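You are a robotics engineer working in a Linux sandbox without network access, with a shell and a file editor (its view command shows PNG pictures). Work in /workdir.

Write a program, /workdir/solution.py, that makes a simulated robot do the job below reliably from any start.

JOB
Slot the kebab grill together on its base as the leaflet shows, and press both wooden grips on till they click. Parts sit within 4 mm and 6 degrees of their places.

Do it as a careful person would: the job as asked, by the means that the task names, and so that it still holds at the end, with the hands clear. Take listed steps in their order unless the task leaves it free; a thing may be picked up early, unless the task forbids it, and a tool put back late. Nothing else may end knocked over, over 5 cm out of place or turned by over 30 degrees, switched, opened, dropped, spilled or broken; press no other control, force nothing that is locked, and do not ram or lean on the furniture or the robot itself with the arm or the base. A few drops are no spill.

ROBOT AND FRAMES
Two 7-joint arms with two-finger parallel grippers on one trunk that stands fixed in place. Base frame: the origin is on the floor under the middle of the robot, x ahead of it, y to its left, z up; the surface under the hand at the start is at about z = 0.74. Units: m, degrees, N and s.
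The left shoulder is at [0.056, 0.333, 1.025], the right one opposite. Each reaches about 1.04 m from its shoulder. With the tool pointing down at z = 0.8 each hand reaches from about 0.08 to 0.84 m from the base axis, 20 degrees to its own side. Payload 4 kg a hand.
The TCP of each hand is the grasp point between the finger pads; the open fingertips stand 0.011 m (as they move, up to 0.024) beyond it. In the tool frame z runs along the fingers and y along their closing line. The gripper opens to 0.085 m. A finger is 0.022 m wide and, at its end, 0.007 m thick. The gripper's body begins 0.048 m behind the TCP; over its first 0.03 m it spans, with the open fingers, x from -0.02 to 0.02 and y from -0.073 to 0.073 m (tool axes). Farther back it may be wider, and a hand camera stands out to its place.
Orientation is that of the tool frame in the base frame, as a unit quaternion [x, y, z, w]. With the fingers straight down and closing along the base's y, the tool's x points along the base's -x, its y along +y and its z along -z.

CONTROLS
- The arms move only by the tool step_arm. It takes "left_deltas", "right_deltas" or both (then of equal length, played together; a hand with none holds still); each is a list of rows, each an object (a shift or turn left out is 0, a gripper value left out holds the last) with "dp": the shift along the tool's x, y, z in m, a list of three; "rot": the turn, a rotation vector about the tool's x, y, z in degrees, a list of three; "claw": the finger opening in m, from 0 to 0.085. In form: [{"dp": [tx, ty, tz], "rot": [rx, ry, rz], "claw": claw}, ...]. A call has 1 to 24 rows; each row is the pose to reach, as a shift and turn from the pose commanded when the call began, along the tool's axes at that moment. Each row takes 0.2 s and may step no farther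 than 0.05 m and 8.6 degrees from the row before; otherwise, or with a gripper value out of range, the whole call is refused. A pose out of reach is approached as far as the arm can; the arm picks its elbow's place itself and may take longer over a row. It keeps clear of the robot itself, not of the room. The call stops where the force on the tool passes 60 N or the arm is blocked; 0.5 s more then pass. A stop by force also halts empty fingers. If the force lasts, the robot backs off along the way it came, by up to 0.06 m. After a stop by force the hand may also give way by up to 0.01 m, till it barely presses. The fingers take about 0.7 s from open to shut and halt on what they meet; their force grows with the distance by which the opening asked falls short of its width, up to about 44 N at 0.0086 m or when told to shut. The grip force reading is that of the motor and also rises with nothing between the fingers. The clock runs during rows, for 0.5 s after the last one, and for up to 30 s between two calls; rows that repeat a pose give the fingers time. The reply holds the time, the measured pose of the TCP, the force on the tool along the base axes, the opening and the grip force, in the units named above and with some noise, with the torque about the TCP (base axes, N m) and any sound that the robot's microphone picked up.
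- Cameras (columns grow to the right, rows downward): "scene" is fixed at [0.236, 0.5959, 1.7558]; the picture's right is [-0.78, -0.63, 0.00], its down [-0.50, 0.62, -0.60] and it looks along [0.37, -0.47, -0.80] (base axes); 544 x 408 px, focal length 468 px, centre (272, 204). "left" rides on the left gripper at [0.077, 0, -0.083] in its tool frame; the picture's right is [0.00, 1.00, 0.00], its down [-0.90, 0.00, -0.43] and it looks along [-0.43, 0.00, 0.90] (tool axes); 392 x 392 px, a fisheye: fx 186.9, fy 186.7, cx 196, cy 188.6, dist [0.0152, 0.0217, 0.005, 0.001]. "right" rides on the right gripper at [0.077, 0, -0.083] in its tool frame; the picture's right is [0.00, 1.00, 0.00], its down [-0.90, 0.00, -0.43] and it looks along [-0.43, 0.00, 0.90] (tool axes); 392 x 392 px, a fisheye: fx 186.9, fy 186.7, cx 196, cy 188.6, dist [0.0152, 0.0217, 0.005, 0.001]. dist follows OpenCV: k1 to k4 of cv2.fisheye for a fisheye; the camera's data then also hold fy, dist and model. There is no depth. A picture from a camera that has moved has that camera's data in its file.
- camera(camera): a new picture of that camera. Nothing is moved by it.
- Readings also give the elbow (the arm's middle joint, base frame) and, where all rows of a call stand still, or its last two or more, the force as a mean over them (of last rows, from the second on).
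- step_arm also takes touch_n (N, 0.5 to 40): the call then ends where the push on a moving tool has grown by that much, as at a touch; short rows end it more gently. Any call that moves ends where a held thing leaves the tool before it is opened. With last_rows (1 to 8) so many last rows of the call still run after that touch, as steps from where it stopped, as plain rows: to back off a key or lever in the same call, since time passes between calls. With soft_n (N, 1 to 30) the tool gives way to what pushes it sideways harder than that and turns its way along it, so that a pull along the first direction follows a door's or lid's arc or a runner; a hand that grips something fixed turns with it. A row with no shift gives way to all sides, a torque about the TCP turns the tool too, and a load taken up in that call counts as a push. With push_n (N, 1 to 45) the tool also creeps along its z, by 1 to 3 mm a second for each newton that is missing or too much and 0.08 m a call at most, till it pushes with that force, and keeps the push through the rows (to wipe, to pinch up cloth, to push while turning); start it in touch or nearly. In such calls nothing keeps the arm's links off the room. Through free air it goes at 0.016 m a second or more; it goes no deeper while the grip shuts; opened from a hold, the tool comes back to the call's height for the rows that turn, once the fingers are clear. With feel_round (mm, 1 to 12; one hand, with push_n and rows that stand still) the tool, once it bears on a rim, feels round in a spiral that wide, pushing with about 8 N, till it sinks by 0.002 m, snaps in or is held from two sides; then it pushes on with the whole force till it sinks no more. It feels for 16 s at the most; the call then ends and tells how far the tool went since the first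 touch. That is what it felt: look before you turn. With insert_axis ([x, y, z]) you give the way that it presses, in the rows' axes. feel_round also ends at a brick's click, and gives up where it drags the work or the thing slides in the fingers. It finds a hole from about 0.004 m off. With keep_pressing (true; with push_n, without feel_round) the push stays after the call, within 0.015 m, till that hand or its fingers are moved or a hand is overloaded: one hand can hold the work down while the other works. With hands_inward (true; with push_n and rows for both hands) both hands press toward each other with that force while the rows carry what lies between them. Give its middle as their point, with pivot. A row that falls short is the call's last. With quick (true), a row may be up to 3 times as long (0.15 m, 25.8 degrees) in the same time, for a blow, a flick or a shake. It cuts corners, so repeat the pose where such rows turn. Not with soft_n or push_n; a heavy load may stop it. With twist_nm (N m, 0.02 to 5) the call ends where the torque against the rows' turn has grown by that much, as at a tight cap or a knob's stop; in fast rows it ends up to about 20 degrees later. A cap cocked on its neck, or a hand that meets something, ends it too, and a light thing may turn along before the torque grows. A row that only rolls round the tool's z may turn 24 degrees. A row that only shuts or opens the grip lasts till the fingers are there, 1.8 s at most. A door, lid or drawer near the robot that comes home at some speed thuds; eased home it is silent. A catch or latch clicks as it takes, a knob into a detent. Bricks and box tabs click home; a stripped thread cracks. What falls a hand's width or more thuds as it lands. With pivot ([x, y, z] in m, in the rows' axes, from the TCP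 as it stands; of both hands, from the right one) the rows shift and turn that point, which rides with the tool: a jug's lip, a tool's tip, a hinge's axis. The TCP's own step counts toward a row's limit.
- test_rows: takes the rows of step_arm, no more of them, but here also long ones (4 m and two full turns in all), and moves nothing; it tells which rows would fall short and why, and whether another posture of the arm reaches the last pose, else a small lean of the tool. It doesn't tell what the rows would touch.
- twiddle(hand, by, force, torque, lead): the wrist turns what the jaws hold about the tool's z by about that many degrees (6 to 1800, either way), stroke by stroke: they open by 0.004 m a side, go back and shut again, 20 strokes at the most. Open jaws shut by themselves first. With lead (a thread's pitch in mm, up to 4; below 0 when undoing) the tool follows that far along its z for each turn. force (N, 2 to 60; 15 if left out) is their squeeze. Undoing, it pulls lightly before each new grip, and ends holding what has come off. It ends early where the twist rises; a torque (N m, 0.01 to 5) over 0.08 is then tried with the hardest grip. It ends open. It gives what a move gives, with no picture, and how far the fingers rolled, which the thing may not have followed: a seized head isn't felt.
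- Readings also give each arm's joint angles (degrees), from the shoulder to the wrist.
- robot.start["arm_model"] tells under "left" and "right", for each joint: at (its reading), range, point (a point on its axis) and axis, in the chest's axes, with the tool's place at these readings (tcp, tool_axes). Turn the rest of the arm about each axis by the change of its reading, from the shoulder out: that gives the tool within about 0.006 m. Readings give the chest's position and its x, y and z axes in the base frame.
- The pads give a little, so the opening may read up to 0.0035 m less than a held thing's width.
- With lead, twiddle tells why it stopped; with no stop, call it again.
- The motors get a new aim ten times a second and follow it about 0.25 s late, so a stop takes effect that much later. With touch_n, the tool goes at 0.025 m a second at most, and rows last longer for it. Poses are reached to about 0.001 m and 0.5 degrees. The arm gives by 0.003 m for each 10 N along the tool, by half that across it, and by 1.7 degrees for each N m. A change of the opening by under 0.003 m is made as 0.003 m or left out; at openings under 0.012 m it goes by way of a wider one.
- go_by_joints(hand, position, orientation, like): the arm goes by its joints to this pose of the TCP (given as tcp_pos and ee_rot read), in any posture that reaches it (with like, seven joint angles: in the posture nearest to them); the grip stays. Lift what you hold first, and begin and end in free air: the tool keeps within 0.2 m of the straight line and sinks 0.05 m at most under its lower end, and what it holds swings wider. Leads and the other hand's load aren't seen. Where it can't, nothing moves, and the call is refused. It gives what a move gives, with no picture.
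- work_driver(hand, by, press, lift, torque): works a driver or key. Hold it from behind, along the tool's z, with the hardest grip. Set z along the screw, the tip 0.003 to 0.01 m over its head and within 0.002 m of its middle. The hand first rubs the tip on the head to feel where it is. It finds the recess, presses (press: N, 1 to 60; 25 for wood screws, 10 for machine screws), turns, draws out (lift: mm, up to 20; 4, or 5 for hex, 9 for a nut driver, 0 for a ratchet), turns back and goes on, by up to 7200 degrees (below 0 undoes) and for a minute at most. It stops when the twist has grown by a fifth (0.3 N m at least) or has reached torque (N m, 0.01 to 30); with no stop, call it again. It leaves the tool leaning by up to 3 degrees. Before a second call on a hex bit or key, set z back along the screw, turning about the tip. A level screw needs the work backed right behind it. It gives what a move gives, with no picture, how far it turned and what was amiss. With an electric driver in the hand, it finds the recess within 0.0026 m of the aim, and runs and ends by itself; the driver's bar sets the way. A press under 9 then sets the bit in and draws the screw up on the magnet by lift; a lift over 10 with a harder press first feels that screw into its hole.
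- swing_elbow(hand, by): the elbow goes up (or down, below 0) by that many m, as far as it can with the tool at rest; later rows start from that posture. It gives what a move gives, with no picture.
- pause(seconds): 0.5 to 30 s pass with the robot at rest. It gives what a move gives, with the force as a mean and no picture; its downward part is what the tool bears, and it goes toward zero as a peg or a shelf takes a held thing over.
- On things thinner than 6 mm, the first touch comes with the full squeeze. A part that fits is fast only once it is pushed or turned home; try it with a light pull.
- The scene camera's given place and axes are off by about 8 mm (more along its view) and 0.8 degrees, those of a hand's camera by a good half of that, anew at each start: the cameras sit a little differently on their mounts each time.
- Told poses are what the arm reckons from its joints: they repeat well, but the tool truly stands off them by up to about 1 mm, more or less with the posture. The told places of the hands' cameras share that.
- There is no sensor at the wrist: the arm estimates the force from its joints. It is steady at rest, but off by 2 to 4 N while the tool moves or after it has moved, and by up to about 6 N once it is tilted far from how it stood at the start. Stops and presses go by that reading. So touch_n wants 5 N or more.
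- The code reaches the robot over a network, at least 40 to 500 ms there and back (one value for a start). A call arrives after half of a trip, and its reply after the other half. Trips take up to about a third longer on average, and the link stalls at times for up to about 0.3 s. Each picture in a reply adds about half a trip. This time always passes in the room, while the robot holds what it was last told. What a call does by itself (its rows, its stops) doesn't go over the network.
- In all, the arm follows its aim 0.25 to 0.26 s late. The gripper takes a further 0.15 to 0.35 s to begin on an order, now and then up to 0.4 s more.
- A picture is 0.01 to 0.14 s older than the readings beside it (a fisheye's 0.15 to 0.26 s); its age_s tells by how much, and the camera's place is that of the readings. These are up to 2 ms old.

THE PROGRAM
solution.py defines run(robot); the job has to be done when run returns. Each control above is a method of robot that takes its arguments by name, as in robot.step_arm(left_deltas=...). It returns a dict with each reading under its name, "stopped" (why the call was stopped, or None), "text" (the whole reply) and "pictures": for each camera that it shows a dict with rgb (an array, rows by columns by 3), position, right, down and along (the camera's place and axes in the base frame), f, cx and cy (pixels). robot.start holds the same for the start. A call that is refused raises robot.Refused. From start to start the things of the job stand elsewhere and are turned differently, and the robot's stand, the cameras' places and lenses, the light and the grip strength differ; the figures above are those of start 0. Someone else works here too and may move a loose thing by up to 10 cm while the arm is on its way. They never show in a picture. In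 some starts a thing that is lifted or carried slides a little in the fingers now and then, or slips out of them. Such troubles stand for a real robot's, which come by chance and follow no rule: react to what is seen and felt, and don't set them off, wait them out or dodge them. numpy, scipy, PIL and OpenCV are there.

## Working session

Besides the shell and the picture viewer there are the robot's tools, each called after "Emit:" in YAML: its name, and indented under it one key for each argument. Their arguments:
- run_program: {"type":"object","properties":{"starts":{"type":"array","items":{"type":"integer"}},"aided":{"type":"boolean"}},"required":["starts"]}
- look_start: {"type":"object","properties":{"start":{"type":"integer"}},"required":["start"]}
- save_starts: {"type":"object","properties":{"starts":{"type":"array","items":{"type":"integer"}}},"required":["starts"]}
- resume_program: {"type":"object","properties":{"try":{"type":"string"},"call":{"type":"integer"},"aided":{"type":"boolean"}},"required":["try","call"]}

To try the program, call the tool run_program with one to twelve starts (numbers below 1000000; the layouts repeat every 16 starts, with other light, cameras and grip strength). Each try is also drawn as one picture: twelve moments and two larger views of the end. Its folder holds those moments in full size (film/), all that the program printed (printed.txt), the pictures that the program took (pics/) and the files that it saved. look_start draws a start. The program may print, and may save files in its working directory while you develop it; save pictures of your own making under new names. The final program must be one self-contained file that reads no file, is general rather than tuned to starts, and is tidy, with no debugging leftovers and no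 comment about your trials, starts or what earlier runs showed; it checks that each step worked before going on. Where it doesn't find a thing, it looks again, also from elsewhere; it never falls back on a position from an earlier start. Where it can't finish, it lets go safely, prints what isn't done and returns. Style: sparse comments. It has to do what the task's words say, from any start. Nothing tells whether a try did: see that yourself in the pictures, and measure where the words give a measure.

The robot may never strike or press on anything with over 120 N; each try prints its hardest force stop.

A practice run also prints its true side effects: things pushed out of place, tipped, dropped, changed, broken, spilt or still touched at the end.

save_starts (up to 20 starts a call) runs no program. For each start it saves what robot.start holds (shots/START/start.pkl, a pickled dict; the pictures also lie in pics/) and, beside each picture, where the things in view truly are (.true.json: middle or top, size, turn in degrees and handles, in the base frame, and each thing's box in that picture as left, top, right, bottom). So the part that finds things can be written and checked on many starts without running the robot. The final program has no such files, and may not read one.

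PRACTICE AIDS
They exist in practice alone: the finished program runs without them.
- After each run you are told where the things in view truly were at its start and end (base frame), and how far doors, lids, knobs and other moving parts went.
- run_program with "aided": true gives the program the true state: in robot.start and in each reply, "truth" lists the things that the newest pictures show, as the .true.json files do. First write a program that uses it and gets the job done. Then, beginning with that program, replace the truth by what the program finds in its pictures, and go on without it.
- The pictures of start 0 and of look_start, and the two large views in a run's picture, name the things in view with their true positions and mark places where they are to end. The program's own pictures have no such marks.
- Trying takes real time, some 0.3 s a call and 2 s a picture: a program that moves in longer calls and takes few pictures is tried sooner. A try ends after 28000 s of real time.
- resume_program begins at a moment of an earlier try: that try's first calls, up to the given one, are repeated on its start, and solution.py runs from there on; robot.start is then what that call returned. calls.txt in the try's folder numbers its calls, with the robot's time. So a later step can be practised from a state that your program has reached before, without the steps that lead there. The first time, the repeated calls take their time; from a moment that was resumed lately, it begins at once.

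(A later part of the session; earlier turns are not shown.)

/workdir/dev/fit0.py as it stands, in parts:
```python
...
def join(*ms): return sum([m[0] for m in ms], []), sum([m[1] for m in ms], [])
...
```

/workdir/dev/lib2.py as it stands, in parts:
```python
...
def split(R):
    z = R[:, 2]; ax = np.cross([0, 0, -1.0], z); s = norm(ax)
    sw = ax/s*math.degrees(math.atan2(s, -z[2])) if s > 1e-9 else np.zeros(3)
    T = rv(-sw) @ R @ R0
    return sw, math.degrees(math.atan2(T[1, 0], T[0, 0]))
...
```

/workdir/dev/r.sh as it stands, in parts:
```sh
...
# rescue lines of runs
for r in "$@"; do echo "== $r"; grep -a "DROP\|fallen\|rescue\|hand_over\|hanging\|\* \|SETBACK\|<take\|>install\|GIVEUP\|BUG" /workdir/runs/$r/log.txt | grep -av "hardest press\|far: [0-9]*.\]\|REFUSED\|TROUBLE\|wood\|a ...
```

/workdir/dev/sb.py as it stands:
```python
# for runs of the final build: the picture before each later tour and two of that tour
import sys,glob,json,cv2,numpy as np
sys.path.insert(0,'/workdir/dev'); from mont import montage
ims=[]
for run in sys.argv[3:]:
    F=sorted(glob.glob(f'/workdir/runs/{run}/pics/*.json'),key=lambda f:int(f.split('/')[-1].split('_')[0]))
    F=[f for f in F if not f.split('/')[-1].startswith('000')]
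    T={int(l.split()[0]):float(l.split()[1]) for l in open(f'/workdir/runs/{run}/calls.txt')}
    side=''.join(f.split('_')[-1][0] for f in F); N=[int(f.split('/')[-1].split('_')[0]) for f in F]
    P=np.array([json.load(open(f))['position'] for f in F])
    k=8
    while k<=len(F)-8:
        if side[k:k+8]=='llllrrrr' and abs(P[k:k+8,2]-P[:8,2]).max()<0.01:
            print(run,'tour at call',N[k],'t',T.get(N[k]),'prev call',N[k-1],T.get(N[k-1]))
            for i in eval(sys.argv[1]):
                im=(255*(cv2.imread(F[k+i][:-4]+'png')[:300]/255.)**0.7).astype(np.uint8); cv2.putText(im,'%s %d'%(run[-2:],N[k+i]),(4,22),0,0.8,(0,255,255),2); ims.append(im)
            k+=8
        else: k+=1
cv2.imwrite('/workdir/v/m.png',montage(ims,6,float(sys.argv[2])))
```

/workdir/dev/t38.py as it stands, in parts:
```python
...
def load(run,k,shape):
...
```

View /workdir/v/m.png

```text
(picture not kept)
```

```bash
cd /workdir; p(){ awk -v a=$2 -v b=$3 '$1>=a && $1<=b {printf "%s:%.1f%s ", $1,$2-t,substr($4,1,1); } {t=$2}' runs/052_start$1/calls.txt; echo " <- $1"; }; p 61 573 588; p 61 652 668; p 68 639 655; p 68 723 739; p 68 841 862; p 70 781 797; p 60 420 436;  p 62 584 600; p 70 490 506; p 70 971 987; python3 dev/sb.py "(-1,0)" 0.66 052_start69 052_start65 | head -9; grep -ac "left the tool" runs/04[3-6]_*/log.txt | grep -v ":0"; grep -a -B3 "left the tool" runs/046_*/log.txt runs/03[5-9]*/log.txt | grep -a "<take\|left the tool" | sed -E 's/  +/ /g; s/; the commanded pose is now the measured one//' | cut -c6-210 | head -30
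```

```text
573:0.4c 574:1.4s 575:3.3g 576:1.4s 577:1.3s 578:0.3c 579:1.5s 580:10.5g 581:1.2s 582:1.3s 583:1.2s 584:0.4c 585:1.4s 586:6.0g 587:1.2s 588:7.1s  <- 61
652:1.3s 653:1.2s 654:1.3s 655:1.2s 656:0.4c 657:1.4s 658:3.5g 659:1.2s 660:1.3s 661:1.2s 662:1.3s 663:0.3c 664:1.6s 665:10.3g 666:1.3s 667:1.3s 668:1.2s  <- 61
639:1.0s 640:0.9s 641:0.1c 642:1.0s 643:6.1g 644:1.0s 645:1.0s 646:0.9s 647:1.0s 648:0.1c 649:1.0s 650:3.1g 651:0.9s 652:1.0s 653:1.0s 654:0.9s 655:0.1c  <- 68
723:1.7s 724:1.0s 725:0.1c 726:1.0s 727:6.3g 728:0.9s 729:1.0s 730:1.0s 731:1.0s 732:0.0c 733:1.1s 734:3.1g 735:1.0s 736:0.9s 737:1.0s 738:1.0s 739:0.1c  <- 68
841:1.0s 842:0.0c 843:1.1s 844:6.0g 845:1.0s 846:0.9s 847:1.0s 848:1.0s 849:0.1c 850:1.0s 851:3.3g 852:1.0s 853:1.0s 854:0.9s 855:1.0s 856:0.1c 857:1.0s 858:9.9g 859:0.9s 860:1.0s 861:0.1c 862:1.0s  <- 68
781:1.1s 782:1.2s 783:0.4c 784:1.3s 785:3.3g 786:1.2s 787:1.1s 788:1.2s 789:1.1s 790:0.3c 791:1.3s 792:10.3g 793:1.1s 794:0.3c 795:1.5s 796:6.5g 797:1.1s  <- 70
420:0.0c 421:1.0s 422:6.2g 423:1.0s 424:0.9s 425:3.4g 426:0.9s 427:1.0s 428:1.0s 429:0.9s 430:0.1c 431:1.0s 432:6.1g 433:1.0s 434:0.9s 435:1.0s 436:1.0s  <- 60
584:3.2g 585:1.1s 586:1.1s 587:1.2s 588:1.2s 589:0.2c 590:1.3s 591:6.3g 592:1.2s 593:1.2s 594:1.1s 595:1.2s 596:0.2c 597:1.3s 598:3.4g 599:1.2s 600:1.2s  <- 62
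490:1.2s 491:1.1s 492:3.0g 493:1.2s 494:1.2s 495:1.2s 496:1.1s 497:0.3c 498:1.3s 499:6.3g 500:1.2s 501:1.1s 502:1.2s 503:1.1s 504:0.3c 505:1.3s 506:3.2g  <- 70
971:0.2c 972:1.3s 973:10.0g 974:1.2s 975:1.2s 976:1.1s 977:1.2s 978:0.3c 979:1.3s 980:6.0g 981:1.1s 982:9.2s 983:3.2g 984:1.4s 985:1.1s 986:1.2s 987:1.1s  <- 70
052_start69 tour at call 514 t 887.9 prev call 491 844.4
052_start69 tour at call 577 t 1075.2 prev call 566 1025.3
052_start69 tour at call 633 t 1217.3 prev call 622 1158.5
052_start69 tour at call 694 t 1364.9 prev call 683 1305.4
052_start69 tour at call 757 t 1519.6 prev call 746 1465.1
052_start69 tour at call 813 t None prev call 806 None
052_start65 tour at call 257 t 404.5 prev call 233 359.9
052_start65 tour at call 485 t 714.5 prev call 464 682.6
052_start65 tour at call 688 t 1258.6 prev call 674 1202.9
runs/043_start10/log.txt:1
runs/044_start2/log.txt:6
runs/045_start3/log.txt:1
runs/046_start49/log.txt:5
runs/046_start52/log.txt:2
runs/046_start57/log.txt:2
runs/046_start58/log.txt:3
046_start49/log.txt- 364.1 <take left side[0.403 0.391 0.792] y90 w3 lean1 c0.0 gap 0.0029 force 34.2 span 0.367 [ -8. 28. 1. 122. 0. 31. -80.]
046_start49/log.txt: 368.9 * left [0.4843 0.2586 0.9955] F [0.2 1.4 1.7] gap 0.0 ['heard: thud', 'stopped in row 12 (left hand): the held thing left the tool'] [ 8. 20. -2. 92. 1. 69. -101.]
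046_start49/log.txt: 674.2 * right [ 0.6156 -0.0188 0.9886] F [ 2.6 -4.6 0.5] gap 0.0324 ['heard: thud', 'stopped (left hand): the held thing left the tool'] [ 36. 25. 3. 112. -41. -11. 41.]
046_start49/log.txt-1054.5 <take left side[0.468 0.391 0.792] y90 w3 lean3 c0.0 gap 0.0029 force 34.9 span 0.440 [ -7. 34. 1. 108. -0. 40. -82.]
046_start49/log.txt:1058.5 * left [0.4713 0.38 0.9947] F [-0.6 -0.1 0.7] gap 0.0 ['heard: thud', 'stopped in row 7 (left hand): the held thing left the tool'] [ -5. 19. 2. 93. 0. 71. -78.]
046_start49/log.txt-1223.2 <take left side[0.467 0.39 0.795] y-90 w3 lean0 c0.0 gap 0.0029 force 34.4 span 0.425 [-10. 32. -3. 111. 2. 37. 96.]
046_start49/log.txt:1227.8 * left [0.4727 0.2889 0.9964] F [0.6 0.2 0.6] gap 0.0 ['stopped in row 10 (left hand): the held thing left the tool'] [ 1. 18. -6. 95. 2. 67. 83.]
046_start49/log.txt-1630.9 <take right wire[ 0.604 -0.283 0.759] y170 w56 lean0 c0.3 gap 0.056 force 38.3 span 0.550 [ 5. 51. 0. 84. -0. 45. -15.]
046_start49/log.txt:1635.7 * right [ 0.5869 -0.1724 0.9709] F [ 1.5 -2.3 -0.3] gap 0.0472 ['heard: thud', 'stopped in row 11 (right hand): the held thing left the tool'] [ 16. 36. -1. 69. 1. 75. -24.]
046_start52/log.txt- 357.5 <take left side[0.404 0.29 0.792] y90 w3 lean1 c0.0 gap 0.0027 force 38.5 span 0.357 [ 8. 27. 1. 124. 1. 28. -98.]
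046_start52/log.txt: 361.2 * left [0.4156 0.2693 0.9955] F [-1.1 0.5 -0.5] gap 0.0 ['heard: thud', 'stopped in row 8 (left hand): the held thing left the tool'] [ 10. 10. -1. 105. 1. 64. -91.]
046_start52/log.txt- 681.7 <take left side[0.469 0.29 0.792] y90 w3 lean1 c0.0 gap 0.0027 force 38.1 span 0.426 [ 4. 33. -1. 111. -0. 37. -95.]
046_start52/log.txt: 685.9 * left [0.4812 0.22 0.9953] F [-0.4 -0.6 -0.9] gap 0.0 ['heard: thud', 'stopped in row 10 (left hand): the held thing left the tool'] [ 11. 20. -5. 91. 1. 69. -85.]
046_start57/log.txt- 651.7 <take right char[ 0.451 -0.309 0.762] y71 w3 lean10 c0.5 gap 0.0029 force 25.0 span 0.378 [-11. 36. -8. 120. -14. 23. 88.]
046_start57/log.txt: 654.8 * right [ 0.4508 -0.3105 0.8998] F [ 0.5 0.8 -0.7] gap 0.0 ['stopped in row 4 (right hand): the held thing left the tool'] [-10. 20. -6. 113. -11. 44. 82.]
046_start57/log.txt-1001.1 <take right wood[0.4 0.146 0.751] y-9 w26 P[ 0.493 -0.211 0.751] y150 lean0 c0.5 gap 0.0264 force 25.8 span 0.585 [ 55. 54. 1. 76. -0. 51. -63.]
046_start57/log.txt:1003.2 * right [0.3993 0.1458 0.7922] F [-0.8 1.3 -2.4] gap 0.0164 ['stopped in row 5 (right hand): the held thing left the tool'] [ 55. 51. 1. 75. -0. 54. -63.]
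046_start58/log.txt- 187.1 <take left end [0.646 0.34 0.827] y90 w3 lean1 c0.0 gap 0.0029 force 21.8 span 0.613 [ 0. 45. 3. 68. -2. 67. -88.]
046_start58/log.txt: 190.8 * left [0.6468 0.3396 1.0515] F [-0.7 1.3 1.3] gap 0.0 ['stopped in row 6 (left hand): the held thing left the tool'] [ 0. 41. 2. 46. -1. 94. -89.]
046_start58/log.txt- 338.0 <take left end [0.582 0.339 0.827] y90 w3 lean0 c0.0 gap 0.0029 force 21.5 span 0.552 [ 0. 37. 2. 84. -1. 59. -88.]
046_start58/log.txt: 341.5 * left [0.5822 0.3397 1.034 ] F [-0.2 1.1 1.8] gap 0.0 ['stopped in row 5 (left hand): the held thing left the tool'] [ -0. 30. 1. 68. -0. 82. -88.]
046_start58/log.txt- 947.2 <take right char[ 0.448 -0.334 0.762] y93 w3 lean0 c0.0 gap 0.0029 force 21.7 span 0.393 [ -0. 36. 0. 117. 0. 27. 93.]
046_start58/log.txt: 950.7 * right [ 0.4491 -0.3347 0.929 ] F [-0.5 0.8 -0.1] gap 0.0 ['stopped in row 5 (right hand): the held thing left the tool'] [ -1. 19. -1. 108. 1. 54. 93.]
```

```bash
cd /workdir && cat > dev/sc.py <<'E'
# calls between the last picture before a later tour and that tour
import sys,glob,json,numpy as np
for run in sys.argv[1:]:
    F=sorted(glob.glob(f'/workdir/runs/{run}/pics/*.json'),key=lambda f:int(f.split('/')[-1].split('_')[0]))
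    F=[f for f in F if not f.split('/')[-1].startswith('000')]
    C=[l.split() for l in open(f'/workdir/runs/{run}/calls.txt')]
    cam=[i for i,c in enumerate(C) if c[3]=='camera']
    side=''.join(f.split('_')[-1][0] for f in F); P=np.array([json.load(open(f))['position'] for f in F])
    k=8
    while k<=len(F)-8:
        if side[k:k+8]=='llllrrrr' and abs(P[k:k+8,2]-P[:8,2]).max()<0.01:
            a,b=cam[k-1],cam[k]
            print(run[-2:],F[k-1].split('/')[-1][:3],'call',C[a][0],'t',C[a][1],' '.join('%.1f%s'%(float(C[i][1])-float(C[i-1][1]),C[i][3][0].replace('s','')) for i in range(a+1,b))[:150],'| tour',C[b][0],len(F),len(cam))
            k+=8
        else: k+=1
E
python3 dev/sc.py 052_start61 052_start68 052_start69 052_start70 052_start65
```

```text
61 573 call 524 t 907.5 1.6 3.7 1.4 1.3 1.2 1.3 1.6 1.9 3.1 2.2 4.7g 1.3 1.2 2.8g 1.2 | tour 540 113 113
61 652 call 600 t 1063.6 1.5 3.4 1.3 1.3 1.2 1.3 2.0 1.7 3.2 4.7g 1.2 1.3 3.2g 1.3 1.2 1.3 1.2 | tour 618 113 113
68 639 call 595 t 782.5 1.1 1.0 0.9 1.0 3.2 1.0 0.9 1.0 1.0 1.8 1.5 1.6 1.6 3.3g 1.0 0.9 2.5g 1.0 0.9 1.0 | tour 616 137 137
68 723 call 675 t 940.0 1.1 1.0 0.9 1.0 3.4 0.9 1.0 1.0 0.9 1.2 1.6 3.4 1.2 3.2g 0.9 1.0 3.0g 0.9 1.0 1.0 1.0 | tour 697 137 137
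68 841 call 790 t 1143.8 2.4 0.9 1.0 1.0 0.9 1.0 1.0 1.0 1.0 0.9 1.0 1.0 1.3 1.1 4.7g 1.0 1.6 3.9g 0.9 1.0 2.7g 1.0 | tour 813 137 137
68 115 call 1094 t 1575.5 1.1 1.0 1.0 0.9 2.6 1.0 0.9 1.0 1.0 1.2 1.7 2.2 3.7g 0.9 1.0 3.1g 0.9 1.0 | tour 1113 137 137
69 491 call 444 t 750.3 1.5 1.3 1.2 1.3 3.6 1.2 1.4 1.2 1.2 2.2 1.8 5.2 1.4 4.6g 1.2 1.3 2.7g 1.3 1.5 1.3 1.3 | tour 466 100 100
69 566 call 516 t 889.5 1.4 6.0g 1.3 31.2 3.6g 1.3 1.2 1.4 1.3 | tour 526 100 100
69 622 call 570 t 1029.4 1.5 6.6g 1.2 31.3 2.6g 1.3 1.3 1.3 1.4 | tour 580 100 100
69 683 call 628 t 1174.1 1.4 6.1g 1.4 31.2 3.1g 1.3 1.2 1.3 1.2 | tour 638 100 100
69 746 call 689 t 1321.7 1.4 6.3g 1.2 31.3 3.0g 1.2 1.3 1.3 1.2 | tour 699 100 100
69 806 call 747 t 1465.5 1.3 6.4g 1.3 31.4 2.8g 1.3 | tour 754 100 100
70 490 call 444 t 747.7 1.3 1.2 1.2 1.1 3.4 1.2 1.1 1.2 1.2 1.5 1.8 2.1 1.1 5.5g 1.1 1.2 3.0g 1.1 1.2 1.2 1.1 | tour 466 150 150
70 781 call 723 t 1206.9 1.4 1.1 1.2 1.1 3.6 1.2 1.3 1.2 1.1 2.1 1.8 1.5 2.5 4.6g 1.2 1.2 3.5g 1.1 1.2 1.2 1.1 | tour 745 150 150
70 971 call 909 t 1522.7 1.4 1.2 1.2 1.2 2.6 1.1 1.2 1.2 1.1 1.4 1.8 2.3 2.2 3.7g 1.2 1.1 3.2g 2.4 1.1 1.2 1.2 | tour 931 150 150
70 127 call 1203 t 1998.4 1.4 1.2 1.2 1.2 2.6 1.1 1.2 1.2 1.1 1.6 1.8 1.5 2.5 4.8g 1.9 1.1 3.3g 1.2 1.1 1.2 1.1 | tour 1225 150 150
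65 233 call 204 t 317.6 1.1 1.0 1.0 1.0 3.1 1.0 1.0 1.0 1.0 1.3 1.6 1.4 1.4 5.3g 1.0 1.0 2.6g 1.0 1.0 1.0 1.0 | tour 226 126 126
65 464 call 423 t 618.0 1.1 0.9 1.0 1.0 3.2 1.0 1.0 0.9 1.0 1.4 1.6 5.2 1.0 2.7g 1.0 0.9 3.3g 0.9 1.0 | tour 443 126 126
65 674 call 622 t 1114.3 1.1 1.0 1.0 0.9 2.6 2.6 0.8 2.0 7.8g 1.6 1.0 0.9 1.0 | tour 636 126 126
65 751 call 697 t 1270.3 1.1 1.0 2.5 2.6 0.9 3.0 1.0 1.0 | tour 706 126 126
65 828 call 772 t 1422.7 1.0 1.0 1.0 1.0 2.5 2.4 0.9 1.8 8.0g 1.0 0.9 1.0 1.0 | tour 786 126 126
65 932 call 874 t 1640.0 1.1 1.0 1.0 1.0 2.5 1.3 2.7 2.0 4.0g 1.0 0.9 2.8g 1.5 0.9 1.0 1.0 | tour 891 126 126
65 101 call 952 t 1798.1 1.0 1.0 1.0 1.0 2.6 1.1 2.6 2.2 4.1g 1.0 1.0 3.4g 1.0 1.0 0.9 1.0 | tour 969 126 126
```

```bash
cd /workdir; sed -n '/^def resting/,$p' src/d_search.py; sed -n '/^def vote/,/^def edge_match/p' src/d_search.py; cat dev/t23.py | head -40
```

```text
def resting(shape, tip=0, spin=0, floor=0):
    """The pose in which the part, turned about its x and y, has its lowest corner so many mm over the table."""
    R = rv(tip * X) @ rv(spin * Y)
    return Pose(at(-R @ shape.middle, TABLE + floor * MM - (shape.rim @ R[2]).min()), R)


def tumbles(shape, step, floors):
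    """Poses with every side up, so many degrees apart."""
    return [resting(shape, tip, spin, floor) for tip in range(-90, 91, step) for floor in floors
            for spin in np.linspace(0, 360, 1 + int(360 / step * math.cos(math.radians(tip))), endpoint=False)]


def loosen(body, shift, turn):
    """Lets the next fit move a body that far: over the table, or every way if it has tumbled."""
    pose = body.pose
    up = abs(pose.R[2]) > 0.7
    lean = 2 if body.shape in (END, SIDE) else 0.2
    slack = [shift] * 3 + [turn] * 3 if body.tumbled else [*np.where(up, 0.4, shift), *np.where(up, turn, lean)]
    body.chain[0].renew(pose, slack)
    return body


def likely_poses(signs, shape, rests, region, possible):
    """Turns, places and matches of the poses at which the part's points show their signs best."""
    @functools.cache
    def layer(sign, k):
        return sign(lattice(xs, ys, [k * CELL])).reshape(len(xs), -1).astype(np.float32)

    def mean(sign, points):
        cells = np.rint(points / CELL).astype(int) + [margin, margin, 0]
        return sum(layer(sign, k)[i:i + nx:stride, j:j + ny:stride] for i, j, k in cells.tolist()).ravel() / len(cells)

    margin, stride = math.ceil(shape.size / 2 / CELL), 1 + (shape.size > 0.1)
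    xs, ys = (np.arange(a - margin * CELL, b + margin * CELL, CELL) for a, b in region)
    nx, ny = len(xs) - 2 * margin, len(ys) - 2 * margin
    places = lattice(xs[margin:margin + nx:stride], ys[margin:margin + ny:stride], [0])
    found = []
    for rest, yaw in itertools.product(rests, np.arange(0, 180, min(12, 1.4 / shape.size))):
        pose = flat(0, 0, 0, yaw) * rest
        match = math.prod(mean(sign, pose(points)) for sign, points in signs)
        best = np.flatnonzero(match > 0.4 ** len(signs))
        best = best[np.argsort(-match[best])[:max(600 // len(rests), 8)]]
        found.append((np.tile(pose.R, (len(best), 1, 1)), places[best] + pose.t, match[best]))
    R, t, match = map(np.concatenate, zip(*found))
    best = np.argsort(-match * possible(R, t))[:20000]
    return R[best], t[best], match[best] * possible(R[best], t[best])


def room(points, bodies):
    return min([body.distance(points).min() for body in bodies] + [1.0])


def search(views, shape, rests, region, others, tumbled=False):
    """The best fit of a part that rests in one of these ways, turned anyhow, within the spans of x and y."""
    def possible(R, t):
        """Which poses are not inside another body, and rest on the table or over something that can bear them."""
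        middle, lowest = t + R @ shape.spots.mean(0), t[:, 2] + (R[:, 2] @ shape.rim.T).min(1)
        solid = [body for body in others if body.shape is not RACK or shape not in (END, SIDE)]
        under = np.column_stack([middle[:, :2], lowest])
        borne = np.any([lowest < TABLE + 0.02] + [body.distance(under) < shape.size / 4 for body in others], 0)
        return (borne | (not tumbled)) * math.prod(body.distance(middle) > 0 for body in solid)

    def rated(pose):
        body = loosen(Body(shape, Link(pose), tumbled=tumbled), 10, 6)
        refit(views, [body], others, reaches=(6, 6, 4, 4, 2.5, 2) if tumbled else (6, 4, 2.5, 2))
        whole = [len(view.outline(body, [body])[0]) for view in views]
        in_view = min(1, 4 * body.seen / (sum(whole) + 1), 1 if not tumbled else sum(whole) / (2 * max(whole) + 1))
        points = body.pose(shape.hull)
        touches = not tumbled or min(abs(points[:, 2].min() - TABLE), room(points, others)) < 0.02
        if touches and possible(body.pose.R[None], body.pose.t[None])[0]:
            body.rating = body.score * min(1, 0.3 + tint(body.pose(shape.spots)).mean() / 0.7) * in_view
        return body

    dark = tumbled and shape is END  # it may lie on the base, which has its colour
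    masks = [body for body in others if not dark or body.shape is not BASE]
    tint = functools.partial(vote, views, [colour_map(view, shape, masks) for view in views])
    signs = [(tint, shape.spots)]
    if dark:
        signs.append((functools.partial(vote, views, [edge_map(view, others) for view in views]), END_EDGE))
    R, t, match = likely_poses(signs, shape, rests, region, possible)
    if not len(t):
        return None
    quality = match ** 0.5 * np.concatenate(
        [edge_match(views, shape, R[k:k + 2000], t[k:k + 2000], tumbled) for k in range(0, len(t), 2000)])
    middles, bodies = t + R @ shape.middle, []
    for n in range(300 if tumbled else 6):
        k = np.argmax(quality)
        bodies.append(rated(Pose(t[k], R[k])))
        alike = abs((R * R[k]).sum(1)).min(1) > (0.99 if tumbled else 0.96)
        quality[alike & (norm(middles - middles[k], axis=1) < 0.012)] = 0
        if not quality.any() or n >= 40 and best_of(bodies).rating > 0.8:
            break
    for jog in JOGS * tumbled:
        bodies.append(rated(best_of(bodies).pose * Pose(shape.middle) * jog * Pose(-shape.middle)))
    return best_of(bodies) if best_of(bodies).rating else None


def best_of(bodies):
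    return max(bodies, key=lambda body: body.rating)


def refit(views, bodies, others=(), **options):
    """A fit that leaves the views' own links as they were."""
    links = {link: link.x for view in views for link in view.chain}
    fit(views, bodies, others, **options)
    for link, x in links.items():
        link.set(x)


def vote(views, maps, points):
    """For each point, the mean of the maps over the views in which it counts."""
    total, count = 0.06, 0.2
    for view, (value, weight) in zip(views, maps):
        uv = view.project(points)
        total, count = total + look_up(value, uv), count + look_up(weight, uv)
    return total / count


def edge_match(views, shape, R, t, tumbled=False, blur=2.5):
# offline: state from a shot, search for the fallen part in the tour, plan the rescue
import sys,pickle,time; sys.path.insert(0,'/workdir')
from clean import *
np.set_printoptions(suppress=True,linewidth=200,precision=3)
SH={s.name:s for s in (BASE,END,SIDE,COAL,GRID,GRIP,RACK)}
NAMES={'grill base':BASE,'grill end plate':END,'grill side plate':SIDE,'charcoal plate':COAL,'wire grid':GRID,'wooden grip':GRIP}
class Rb: pass
def restore(run,k):
    S=pickle.load(open(f'/workdir/runs/{run}/shots.pkl','rb'))
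    r=Rb(); r.start=pickle.load(open('/workdir/shots/0/start.pkl','rb')); j=Job(r)
    for a in j.arms: a.mount.renew(Pose(*[d for d in S if d['cam']==a.name][-1]['mount']))
    B=[fixed(SH[n],Pose(t,R)) for n,t,R in S[k]['bodies']]
    j.base=B[0]; j.furniture=[b for b in B if b.shape is RACK]
    for b in B[1:]:
        if b.shape is RACK: continue
        home=[p for p in j.vacant(b.shape) if b.pose.near(j.base.pose*p,0.006,6)]
        if home: j.enter(b.shape,home[0])
        else:
            b.tumbled=min(b.pose.tilt,abs(b.pose.tilt-90) if b.shape is GRIP else 99)>4; j.loose.append(b)
    j.ground=cv2.convexHull(np.concatenate([Pose(t,R)(SH[n].rim) for n,t,R in S[8]['bodies']])[:,:2].astype(np.float32))
    for a in j.arms: a.bound=(a.side*j.ground[:,0,1]).max()+0.15
    def view(d):
        j.arms[0].readings.update(d['state']); a=j.arms[d['cam']=='right']
        return View(d,a.mount,[(b.pose,b.gap) for b in (a,j.other(a))])
    return j,S,view
def lean(t): return angle(t.R[:,2],-Z)
def plan(j,part):
    t0=time.time(); print('direct',j.placing(j.ways(part))[0])
    o=j.rescuing(part)
    if o:
        w0=o[1]; w=w0.lifted(); c,o=j.passing(w); g=w0.held.inv(); print('swing %.0f'%norm(rotvec(w.held.R.T@w0.held.R)),'lean %.0f'%lean(w0.tool()),'place %.1f'%j.placing([w])[0],end=' ')
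        print(w.arm.name,'w%.0f c%.1f'%(w.width*1e3,w.cost),g.t,g.R[:,2].round(1),'lean %.0f'%lean(w.tool()),'pass %.1f'%c,o and (centre(o.part),'tilt %.0f'%o.part.pose.tilt,'leans %.0f %.0f'%(lean(w.tool(o.part.pose)),lean(o.tool())),o.held.inv().t,o.held.inv().R[:,2].round(2),'place %.1f'%j.placing([o])[0]))
    else:
        print('NO PLAN')
    print('%.0fs'%(time.time()-t0),flush=True)
if __name__=='__main__':
    run,k,shape=sys.argv[1],int(sys.argv[2]),eval(sys.argv[3])
    j,S,view=restore(run,k); V=[view(d) for d in S[k:k+8]]
    j.loose=[b for b in j.loose if not b.tumbled]
    T={tuple(t['centre']):t for d in S[k:k+8] for t in d['truth'] if NAMES.get(t['name']) is shape}
```

```bash
cd /workdir; ls; wc -l src/*.py; ls runs | tail -15
```

```text
clean.py
dev
final_052.py
mk.sh
pics
runs
shots
solution.py
src
src_017
src_018
src_019
src_025
src_028
src_033
src_034
src_046
src_047
src_051
start0
v
   87 src/a_geom.py
  142 src/b_shapes.py
  219 src/c_sight.py
  179 src/d_search.py
  217 src/e_arm.py
  256 src/f_bench.py
  402 src/g_hand.py
  342 src/h_job.py
 1844 total
051_start125
051_start126
051_start127
052_start60
052_start61
052_start62
052_start63
052_start64
052_start65
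052_start66
052_start67
052_start68
052_start69
052_start70
052_start71
```

```bash
cd /workdir; cat src/h_job.py
```

```text
# The job

RIM_HOLDS = [hold for spot in [(x, y, 42, 0) for x in range(-80, 81, 20) for y in (-88.4, 88.4)]
             + [(x, y, 42, 90) for x in (-148.5, 148.5) for y in (-20, 0, 20)]
             for hold in holds(*spot, (0, 15, 30, 45), 3, 24)]
HANDLE_HOLDS = [hold for x in (-76.6, 76.6) for hold in holds(x, 0, 40, 90, (0, 15, 30, 45), 13, 35)]
ROLL_HOLDS = holds(0, 0, 0, 90, [-25], 76, 85)
TOPPLE_HOLDS = holds(7, 0, 55, 0, [-25], 24, 46) + holds(0, 7, 55, 90, [-25], 24, 46)
PASSES = lattice((0.48, 0.58), (-0.1, 0.05, 0.2), range(0, 360, 30), range(-75, 76, 25), range(-135, 181, 45))


def grip_holds(grip):
    """All holds that serve to move a grip about, also where it lies close to something."""
    if on_end(grip):
        return holds(0, 0, 68, 0, range(0, 46, 15), 24, 42) + holds(0, 0, 68, 90, range(0, 46, 15), 24, 42)
    width = 26 if 45 < grip.pose.tilt < 135 else 22
    return (holds(0, 0, 27, 0, range(0, 51, 10), width, 46) + holds(0, 0, 0, 90, range(-30, 46, 15), 76, 85, 3)
            + [hold for x in (-24, 24) for hold in holds(x, 0, 27, 0, range(-45, 46, 15), width, 40, 3)])


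class Job(Hands):
    def spots(self, grip, obstacles):
        """Free poses for a grip on the table as it is rolled now: roomy, near and well away from the edge first."""
        found = []
        for point in lattice(np.arange(0.3, 0.72, 0.025), np.arange(-0.5, 0.35, 0.025)):
            depth = cv2.pointPolygonTest(self.ground, tuple(point), True)
            clear = room(at(point, TABLE + 0.02)[None], obstacles)
            if depth > 0.02 and clear > 0.03:
                found.append((0.3 * norm(point - centre(grip)[:2]) - 3 * min(clear, 0.12) - min(depth, 0.12), *point))
        for (_, x, y), yaw in itertools.product(sorted(found), range(0, 360, 30)):
            pose = flat(x, y, TABLE, yaw) * footing(grip).inv() * grip.pose
            if room(pose(GRIP.hull), obstacles) > 0.018:
                yield fixed(GRIP, pose)

    def setting(self, grip, wanted, obstacles):
        """A way to move a grip to a spot that is as wanted, else to one that both arms reach."""
        def shared(spot):
            return len({way.arm for way in self.ways(spot, grip_holds(spot)[:6], obstacles) if way.cost < 1.5}) == 2

        ways = sorted(self.ways(grip, grip_holds(grip)), key=lambda way: way.cost)[:6]
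        for test in (wanted, shared) if ways else ():
            for spot in self.spots(grip, obstacles):
                able = [way for way in ways if way.arm.strain(way.tool(spot.pose)) < 1.5]
                for way in able if able and test(spot) else ():
                    if hand_room(way.tool(spot.pose), way.opening, self.besides(grip)) > 0.008:
                        way.goal = spot.pose
                        return way
        return None

    def rolling(self, grip, obstacles, limit=2.0):
        """A way to give a grip a quarter turn toward upright."""
        options = []
        for way in () if grip.tumbled else self.ways(grip, TOPPLE_HOLDS if on_end(grip) else ROLL_HOLDS, obstacles):
            forward = rz(way.tool().yaw) @ X
            R = rv(90 * np.cross(forward, Z)) @ grip.pose.R
            way.goal = Pose(at(centre(grip) - R @ GRIP.middle, TABLE - (GRIP.rim @ R[2]).min()), R)
            tools = way.tool(), way.tool(way.goal), way.tool(way.goal).shifted(0.04 * Z)
            cost = way.arm.strain(*tools)
            if (forward @ grip.pose.R[:, 2] > -0.5 and cost < limit
                    and min(hand_room(tool, way.opening, obstacles) for tool in tools) > 0.03):
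                options.append((cost + way.cost, way))
        return options and cheapest(options)[1]

    def headroom(self, way, goal):
        """The lowest height at which hand and grip pass everything on their way."""
        arm, obstacles = way.arm, self.besides(way.part)
        for height in np.arange(max(arm.pose.t[2], goal.t[2]) + 0.03, CLEAR + 0.05, 0.015):
            tools = map(arm.eased, arm.path(raised(arm.pose, height), raised(goal, height), 0.02))
            if all(min(hand_room(tool, way.width, obstacles), room((tool * way.held)(GRIP.hull), obstacles)) > 0.018
                   for tool in tools):
                return height
        return None

    def relay(self, way):
        """Puts a grip down again at the way's goal."""
        if self.take(way):
            arm, goal = way.arm, way.tool(way.goal)
            self.carry(way, goal.shifted(0.02 * Z), self.headroom(way, goal))
            arm.sink(goal)
            self.release(way, way.opening)
            self.loose.append(fixed(GRIP, way.goal))
            arm.go(arm.pose.shifted(0.04 * Z), step=0.02)

    def advance_grip(self):
        """Fits a grip that stands upright in reach, or else brings one a step nearer to that."""
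        def fitting(grip):
            options = [(*self.fitting(self.ways(grip, obstacles=obstacles), self.base.pose * place), place)
                       for place in self.vacant(GRIP)]
            return cheapest(option for option in options if option[0] < 7)

        for grip in sorted(self.lying(GRIP)[::-1], key=lambda grip: grip.pose.tilt > 45):
            obstacles = self.besides(grip)
            if grip.pose.tilt > 45:
                way = self.rolling(grip, obstacles) or self.setting(
                    grip, lambda spot: self.rolling(spot, obstacles, 0.8), obstacles)
            elif option := fitting(grip):
                return self.take(option[1]) and self.install(option[1], option[3])
            else:
                way = self.setting(grip, fitting, obstacles)
            if way:
                return self.relay(way)
        raise Trouble('no grip is in reach')

    def worst_strain(self, base, ways):
        """The strain of the hardest step that is left, were the base at this pose."""
        worst = 0.0
        for shape, parts in ways.items():
            table = [[self.fitting(part, base * place)[0] for place in self.vacant(shape)] for part in parts]
            worst = max(worst, min(max((row[k] for k, row in enumerate(rows)), default=0)
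                                   for rows in itertools.permutations(table)))
            if worst == math.inf:
                break
        return worst

    def nearer(self, part, strain, obstacles):
        """If the strain is too much where a part lies, the nearest free pose at which it is not."""
        options = [(strain(part.pose) - 0.7, None)]
        for d in sorted(lattice(np.arange(-0.2, 0.021, 0.01), np.arange(-0.1, 0.101, 0.01), [0]), key=norm):
            if options[-1][0] < 2.2 + 10 * norm(d):
                break
            goal = part.pose.shifted(d)
            if norm(d) > 0.015 and room(goal(part.shape.hull), obstacles) > 0.012:
                options.append((strain(goal) + 10 * norm(d), goal))
        return (cheapest(options) or [None, None])[1]

    def base_goal(self):
        ways = {shape: [list(self.ways(part, obstacles=[])) for part in self.lying(shape)]
                for shape in (END, SIDE, COAL)}
        for shape, choice in (GRID, WIRE_HOLDS), (GRIP, HANDLING[GRIP].holds):
            anywhere = [Way(hold.cost, self.arms[1], fixed(shape, Pose()), hold.tool, hold) for hold in choice]
            ways[shape] = [anywhere] * len(PLACES[shape])
        for part in itertools.chain(*ways.values()):
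            least = min((way.cost for way in part), default=0)
            for way in part:
                way.cost = 0.5 * (way.cost - least)
        obstacles = [body for body in self.besides(*self.grill) if body.shape is not GRIP]
        return self.nearer(self.base, lambda pose: self.worst_strain(pose, ways), obstacles)

    def grid_goal(self, grid):
        def strain(pose):
            return min((way.cost for way in self.ways(fixed(GRID, pose), WIRE_HOLDS, [])), default=math.inf)

        return grid.pose.t[2] < TABLE + 0.005 and grid.pose.tilt < 3 and self.nearer(grid, strain, self.besides(grid))

    def drag(self, part, goal, choice):
        """Slides a part straight to the goal, pinching it where the pull passes near its middle."""
        pull, options = at(goal.t - part.pose.t, 0), []
        for way in self.ways(part, choice):
            lever = way.tool()(way.pads.t) - centre(part)
            options.append((way.cost + way.arm.strain(way.tool(goal)) + 60 * abs(np.cross(lever, pull)[2]) / norm(pull)
                            + (lever @ pull < 0), way))
        if not cheapest(options):
            raise Trouble(f'the {part.shape.name} is out of reach')
        _, way = cheapest(options)
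        if self.take(way):
            arm, start = way.arm, way.arm.pose
            try:
                arm.go(start.shifted(pull), step=0.008, touch_n=40)
            finally:
                part.chain[0].renew(arm.pose * start.inv() * part.pose)
                self.release(way, way.opening)
            arm.travel(self.lookout(way))
            self.locate(part, [self.look(arm)])

    def recentre(self, place):
        offset, grid = self.offset(place), fixed(GRID, self.fitted.pop(place).pose)
        try:
            self.drag(grid, grid.pose.shifted(-offset), WIRE_HOLDS)
        finally:
            self.enter(GRID, place)
        self.inspect(self.way.arm)

    def make_room(self):
        """One step toward having the base in reach and no grip in its way; true once that is so."""
        goal = self.base_goal()
        swept = [fixed(BASE, Pose(t, self.base.pose.R))
                 for t in np.linspace(self.base.pose.t, (goal or self.base.pose).t, 4)]
        built = [fixed(shape, swept[-1].pose * place) for shape in PLACES for place in PLACES[shape]]

        def clear(grip):
            ways = self.ways(grip, grip_holds(grip), [swept[-1], *built, *self.furniture])
            return room(grip.pose(GRIP.hull), swept) > (0.015 if goal else 0) and any(way.cost < 2.5 for way in ways)

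        for grip in self.lying(GRIP):
            way = not clear(grip) and self.setting(grip, clear, swept + built + self.besides(grip))
            if way:
                return self.relay(way)
        return not goal or self.drag(self.base, goal, RIM_HOLDS)

    def placing(self, ways):
        """Cost, way and vacant place of the easiest fitting of a plate that is held over its middle."""
        options = [(*self.fitting([way], self.base.pose * place)[:2], place)
                   for way in ways if way.held.R[2, 2] < -0.6 and abs(way.held.inv().t[0]) < 0.04
                   for place in self.vacant(way.part.shape)]
        return cheapest(options) or (math.inf, None, None)

    def passing(self, way):
        """Cost and way for the other hand to take a held plate over, at a pose in the air."""
        def effort(way, pose):
            tool, twist = way.tool(pose), abs(way.twist(pose))
            if twist > 0.025:
                return math.inf
            return way.arm.strain(tool, way.tool(pose, 0.09)) + 60 * twist + (angle(tool.R[:, 2], -Z) / 70) ** 2

        shape, taker, takings, options = way.part.shape, self.other(way.arm), [], []
        giver = KDTree(hand(way.held.inv(), way.opening))
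        for hold, turn in itertools.product(HANDLING[shape].holds + FACE_HOLDS[shape], TURNS):
            onward = Way(hold.cost, taker, fixed(shape, Pose()), turn * hold.tool, hold)
            clear = min(giver.query(hand(onward.tool(off=off), hold.opening))[0].min() for off in (0, 0.03, 0.06))
            if clear > 0.008:
                takings.append((min(self.placing([onward])[0], 15 + hold.cost) + 200 * max(0.02 - clear, 0), onward))
        takings.sort(key=lambda taking: taking[0])
        for x, y, yaw, tip, spin in PASSES:
            R = rz(yaw) @ rv(tip * X) @ rv(spin * Y)
            pose = Pose([x, y, CLEAR - (shape.rim @ R[2]).min()] - at(R @ shape.middle, 0), R)
            tool, strain = way.tool(pose), effort(way, pose)
            for cost, onward in takings[:8] + takings[8::16] if strain < 6 else ():
                cost, other = cost + strain + effort(onward, pose), onward.tool(pose)
                if cost < math.inf:
                    clear = norm(way.arm.outline(tool)[3:, None] - taker.outline(other)[3:], axis=2).min()
                    crossed = max(0, 0.1 + way.arm.side * (tool.R[1, 2] - other.R[1, 2]))
                    options.append((5 + cost + 5 * crossed if clear > 0.135 else math.inf, onward, pose))
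        cost, onward, pose = cheapest(options) or (math.inf, None, None)
        if onward:
            onward.part = Body(shape, Link(pose), tumbled=True)
        return cost, onward

    def hand_over(self, way, onward):
        """Gives the way in which the plate is held afterward: the old one if it has swung in the fingers."""
        def awkward(tool):
            clear = norm(giver.outline(giver.pose)[:, None] - taker.outline(tool), axis=2).min()
            return min(taker.strain(tool), 9) - 50 * min(tool.t[2], CLEAR + 0.1) - 100 * min(clear, 0.14)

        giver, taker, part, reckoned = way.arm, onward.arm, onward.part, way.held
        taker.park()
        self.carry(way, way.tool(part.pose))
        asides = (0,) if way.felt else (-0.1, 0.1)  # one camera has to see the plate's face
        taker.travel(min((onward.tool(off=0.1) * Pose(y * Y) for y in asides), key=awkward), onward.opening)
        part.chain[0].renew(self.hanging(way, [self.look(giver), self.look(taker)]).pose)
        way.held = giver.pose.inv() * part.pose
        if not way.held.near(reckoned, 0.012, 8):
            return way
        taker.go(onward.tool(off=0.1), onward.tool(), step=0.008)
        taker.claw(0.0)
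        if not onward.gripped:
            taker.claw(onward.opening)
            taker.go(onward.tool(off=0.1), step=0.008)
            raise Trouble(f'the {part.shape.name} could not be handed over')
        onward.origin = onward.tool(flat(*way.origin.t[:2], TABLE + 0.03, part.pose.yaw))
        self.release(way, way.opening)
        self.way = onward
        giver.raise_elbow()
        giver.go(giver.pose * Pose(0.1 * way.back), step=0.01)
        return onward

    def rescuing(self, part):
        """The way to take a fallen plate that leads to its place most easily."""
        ways = list(self.ways(part, FACE_HOLDS[part.shape] + FLAT_HOLDS[part.shape]))
        for way in ways:
            way.cost += 60 * abs(way.twist(part.pose)) + 3 * (way.lifted().held is not way.held)
        return cheapest((way.cost + min(self.placing([way.lifted()])[0], self.passing(way.lifted())[0]), way)
                        for way in sorted(ways, key=lambda way: way.cost)[:10])

    def rescue(self, way):
        """Takes a fallen plate as it lies and passes it from hand to hand till it can be fitted."""
        if not self.take(way):
            return None
        way.held = way.lifted().held
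        way.origin = way.origin.shifted(max(TABLE - (way.origin * way.held)(way.part.shape.rim)[:, 2].min(), 0) * Z)
        for _ in range(5):
            (cost, _, place), (detour, onward) = self.placing([way]), self.passing(way)
            if cost < detour:
                return self.install(way, place)
            if onward:
                way = self.hand_over(way, onward)
        raise Trouble(f'the {way.part.shape.name} cannot be brought into a fitting hold')

    def step(self):
        """Does the next thing that the leaflet calls for, or what has to come before it."""
        if self.astray:
            return self.recentre(*self.astray)
        if self.unclicked:
            return self.click(self.unclicked[0])
        shape = next(shape for shape in PLACES if self.vacant(shape))
        parts, places = self.lying(shape), self.vacant(shape)
        if len(parts) < (len(places) if self.setbacks < 3 and shape is not GRIP else 1):
            raise Trouble(f'the {shape.name} is not to be seen')
        if not self.fitted and not self.make_room():
            return None
        if shape is GRIP:
            return self.advance_grip()
        if shape is GRID and (goal := self.grid_goal(*parts)):
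            return self.drag(*parts, goal, HANDLE_HOLDS)
        for part in parts if shape in FACE_HOLDS else ():
            if part.tumbled and self.placing(self.ways(part))[0] > 8 and (option := self.rescuing(part)):
                return self.rescue(option[1])
        table = {(part, place): self.fitting(self.ways(part), self.base.pose * place)
                 for part in parts for place in places}
        options = []
        for (part, place), (cost, way, _) in table.items():
            rest = sum(min(table[key][0], 20) for key in table if not {part, place} & {*key})
            blocked = room((self.base.pose * place)(shape.hull), [p for p in self.loose if p is not part]) < 0.005
            options.append((cost + rest + 30 * blocked - 9 * part.tumbled, way, place))
        if not cheapest(options):
            raise Trouble(f'the {shape.name} is out of reach')
        _, way, place = cheapest(options)
        return self.take(way) and self.install(way, place)

    def undone(self):
        return ([f'{shape.name} not fitted' for shape in PLACES for _ in self.vacant(shape)]
                + ['wire grid off its place'] * len(self.astray)
                + ['wooden grip not clicked home'] * len(self.unclicked))

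    def work(self, attempt):
        views = self.tour(attempt)
        if self.ground is None:
            self.survey(views)
        else:
            self.review(views, around(self.spot, 0.14 + 0.04 * self.setbacks) if self.spot is not None else AREA)
        idle = 0
        while left := self.undone():
            self.step()
            idle += 1
            if self.undone() != left:
                idle = self.setbacks = 0
            elif idle > 12:
                raise Trouble('the work makes no headway')


def run(robot):
    job = Job(robot)
    for attempt in itertools.count():
        try:
            job.work(attempt)
        except Exception as trouble:
            job.setbacks += 1
            print(f'Setback: {trouble}')
        finally:
            job.let_go()
        if not job.undone() or job.setbacks > 6 or attempt > 30:
            break
    print('Not done: ' + ', '.join(job.undone()) if job.undone() else 'The grill is put together.')
```

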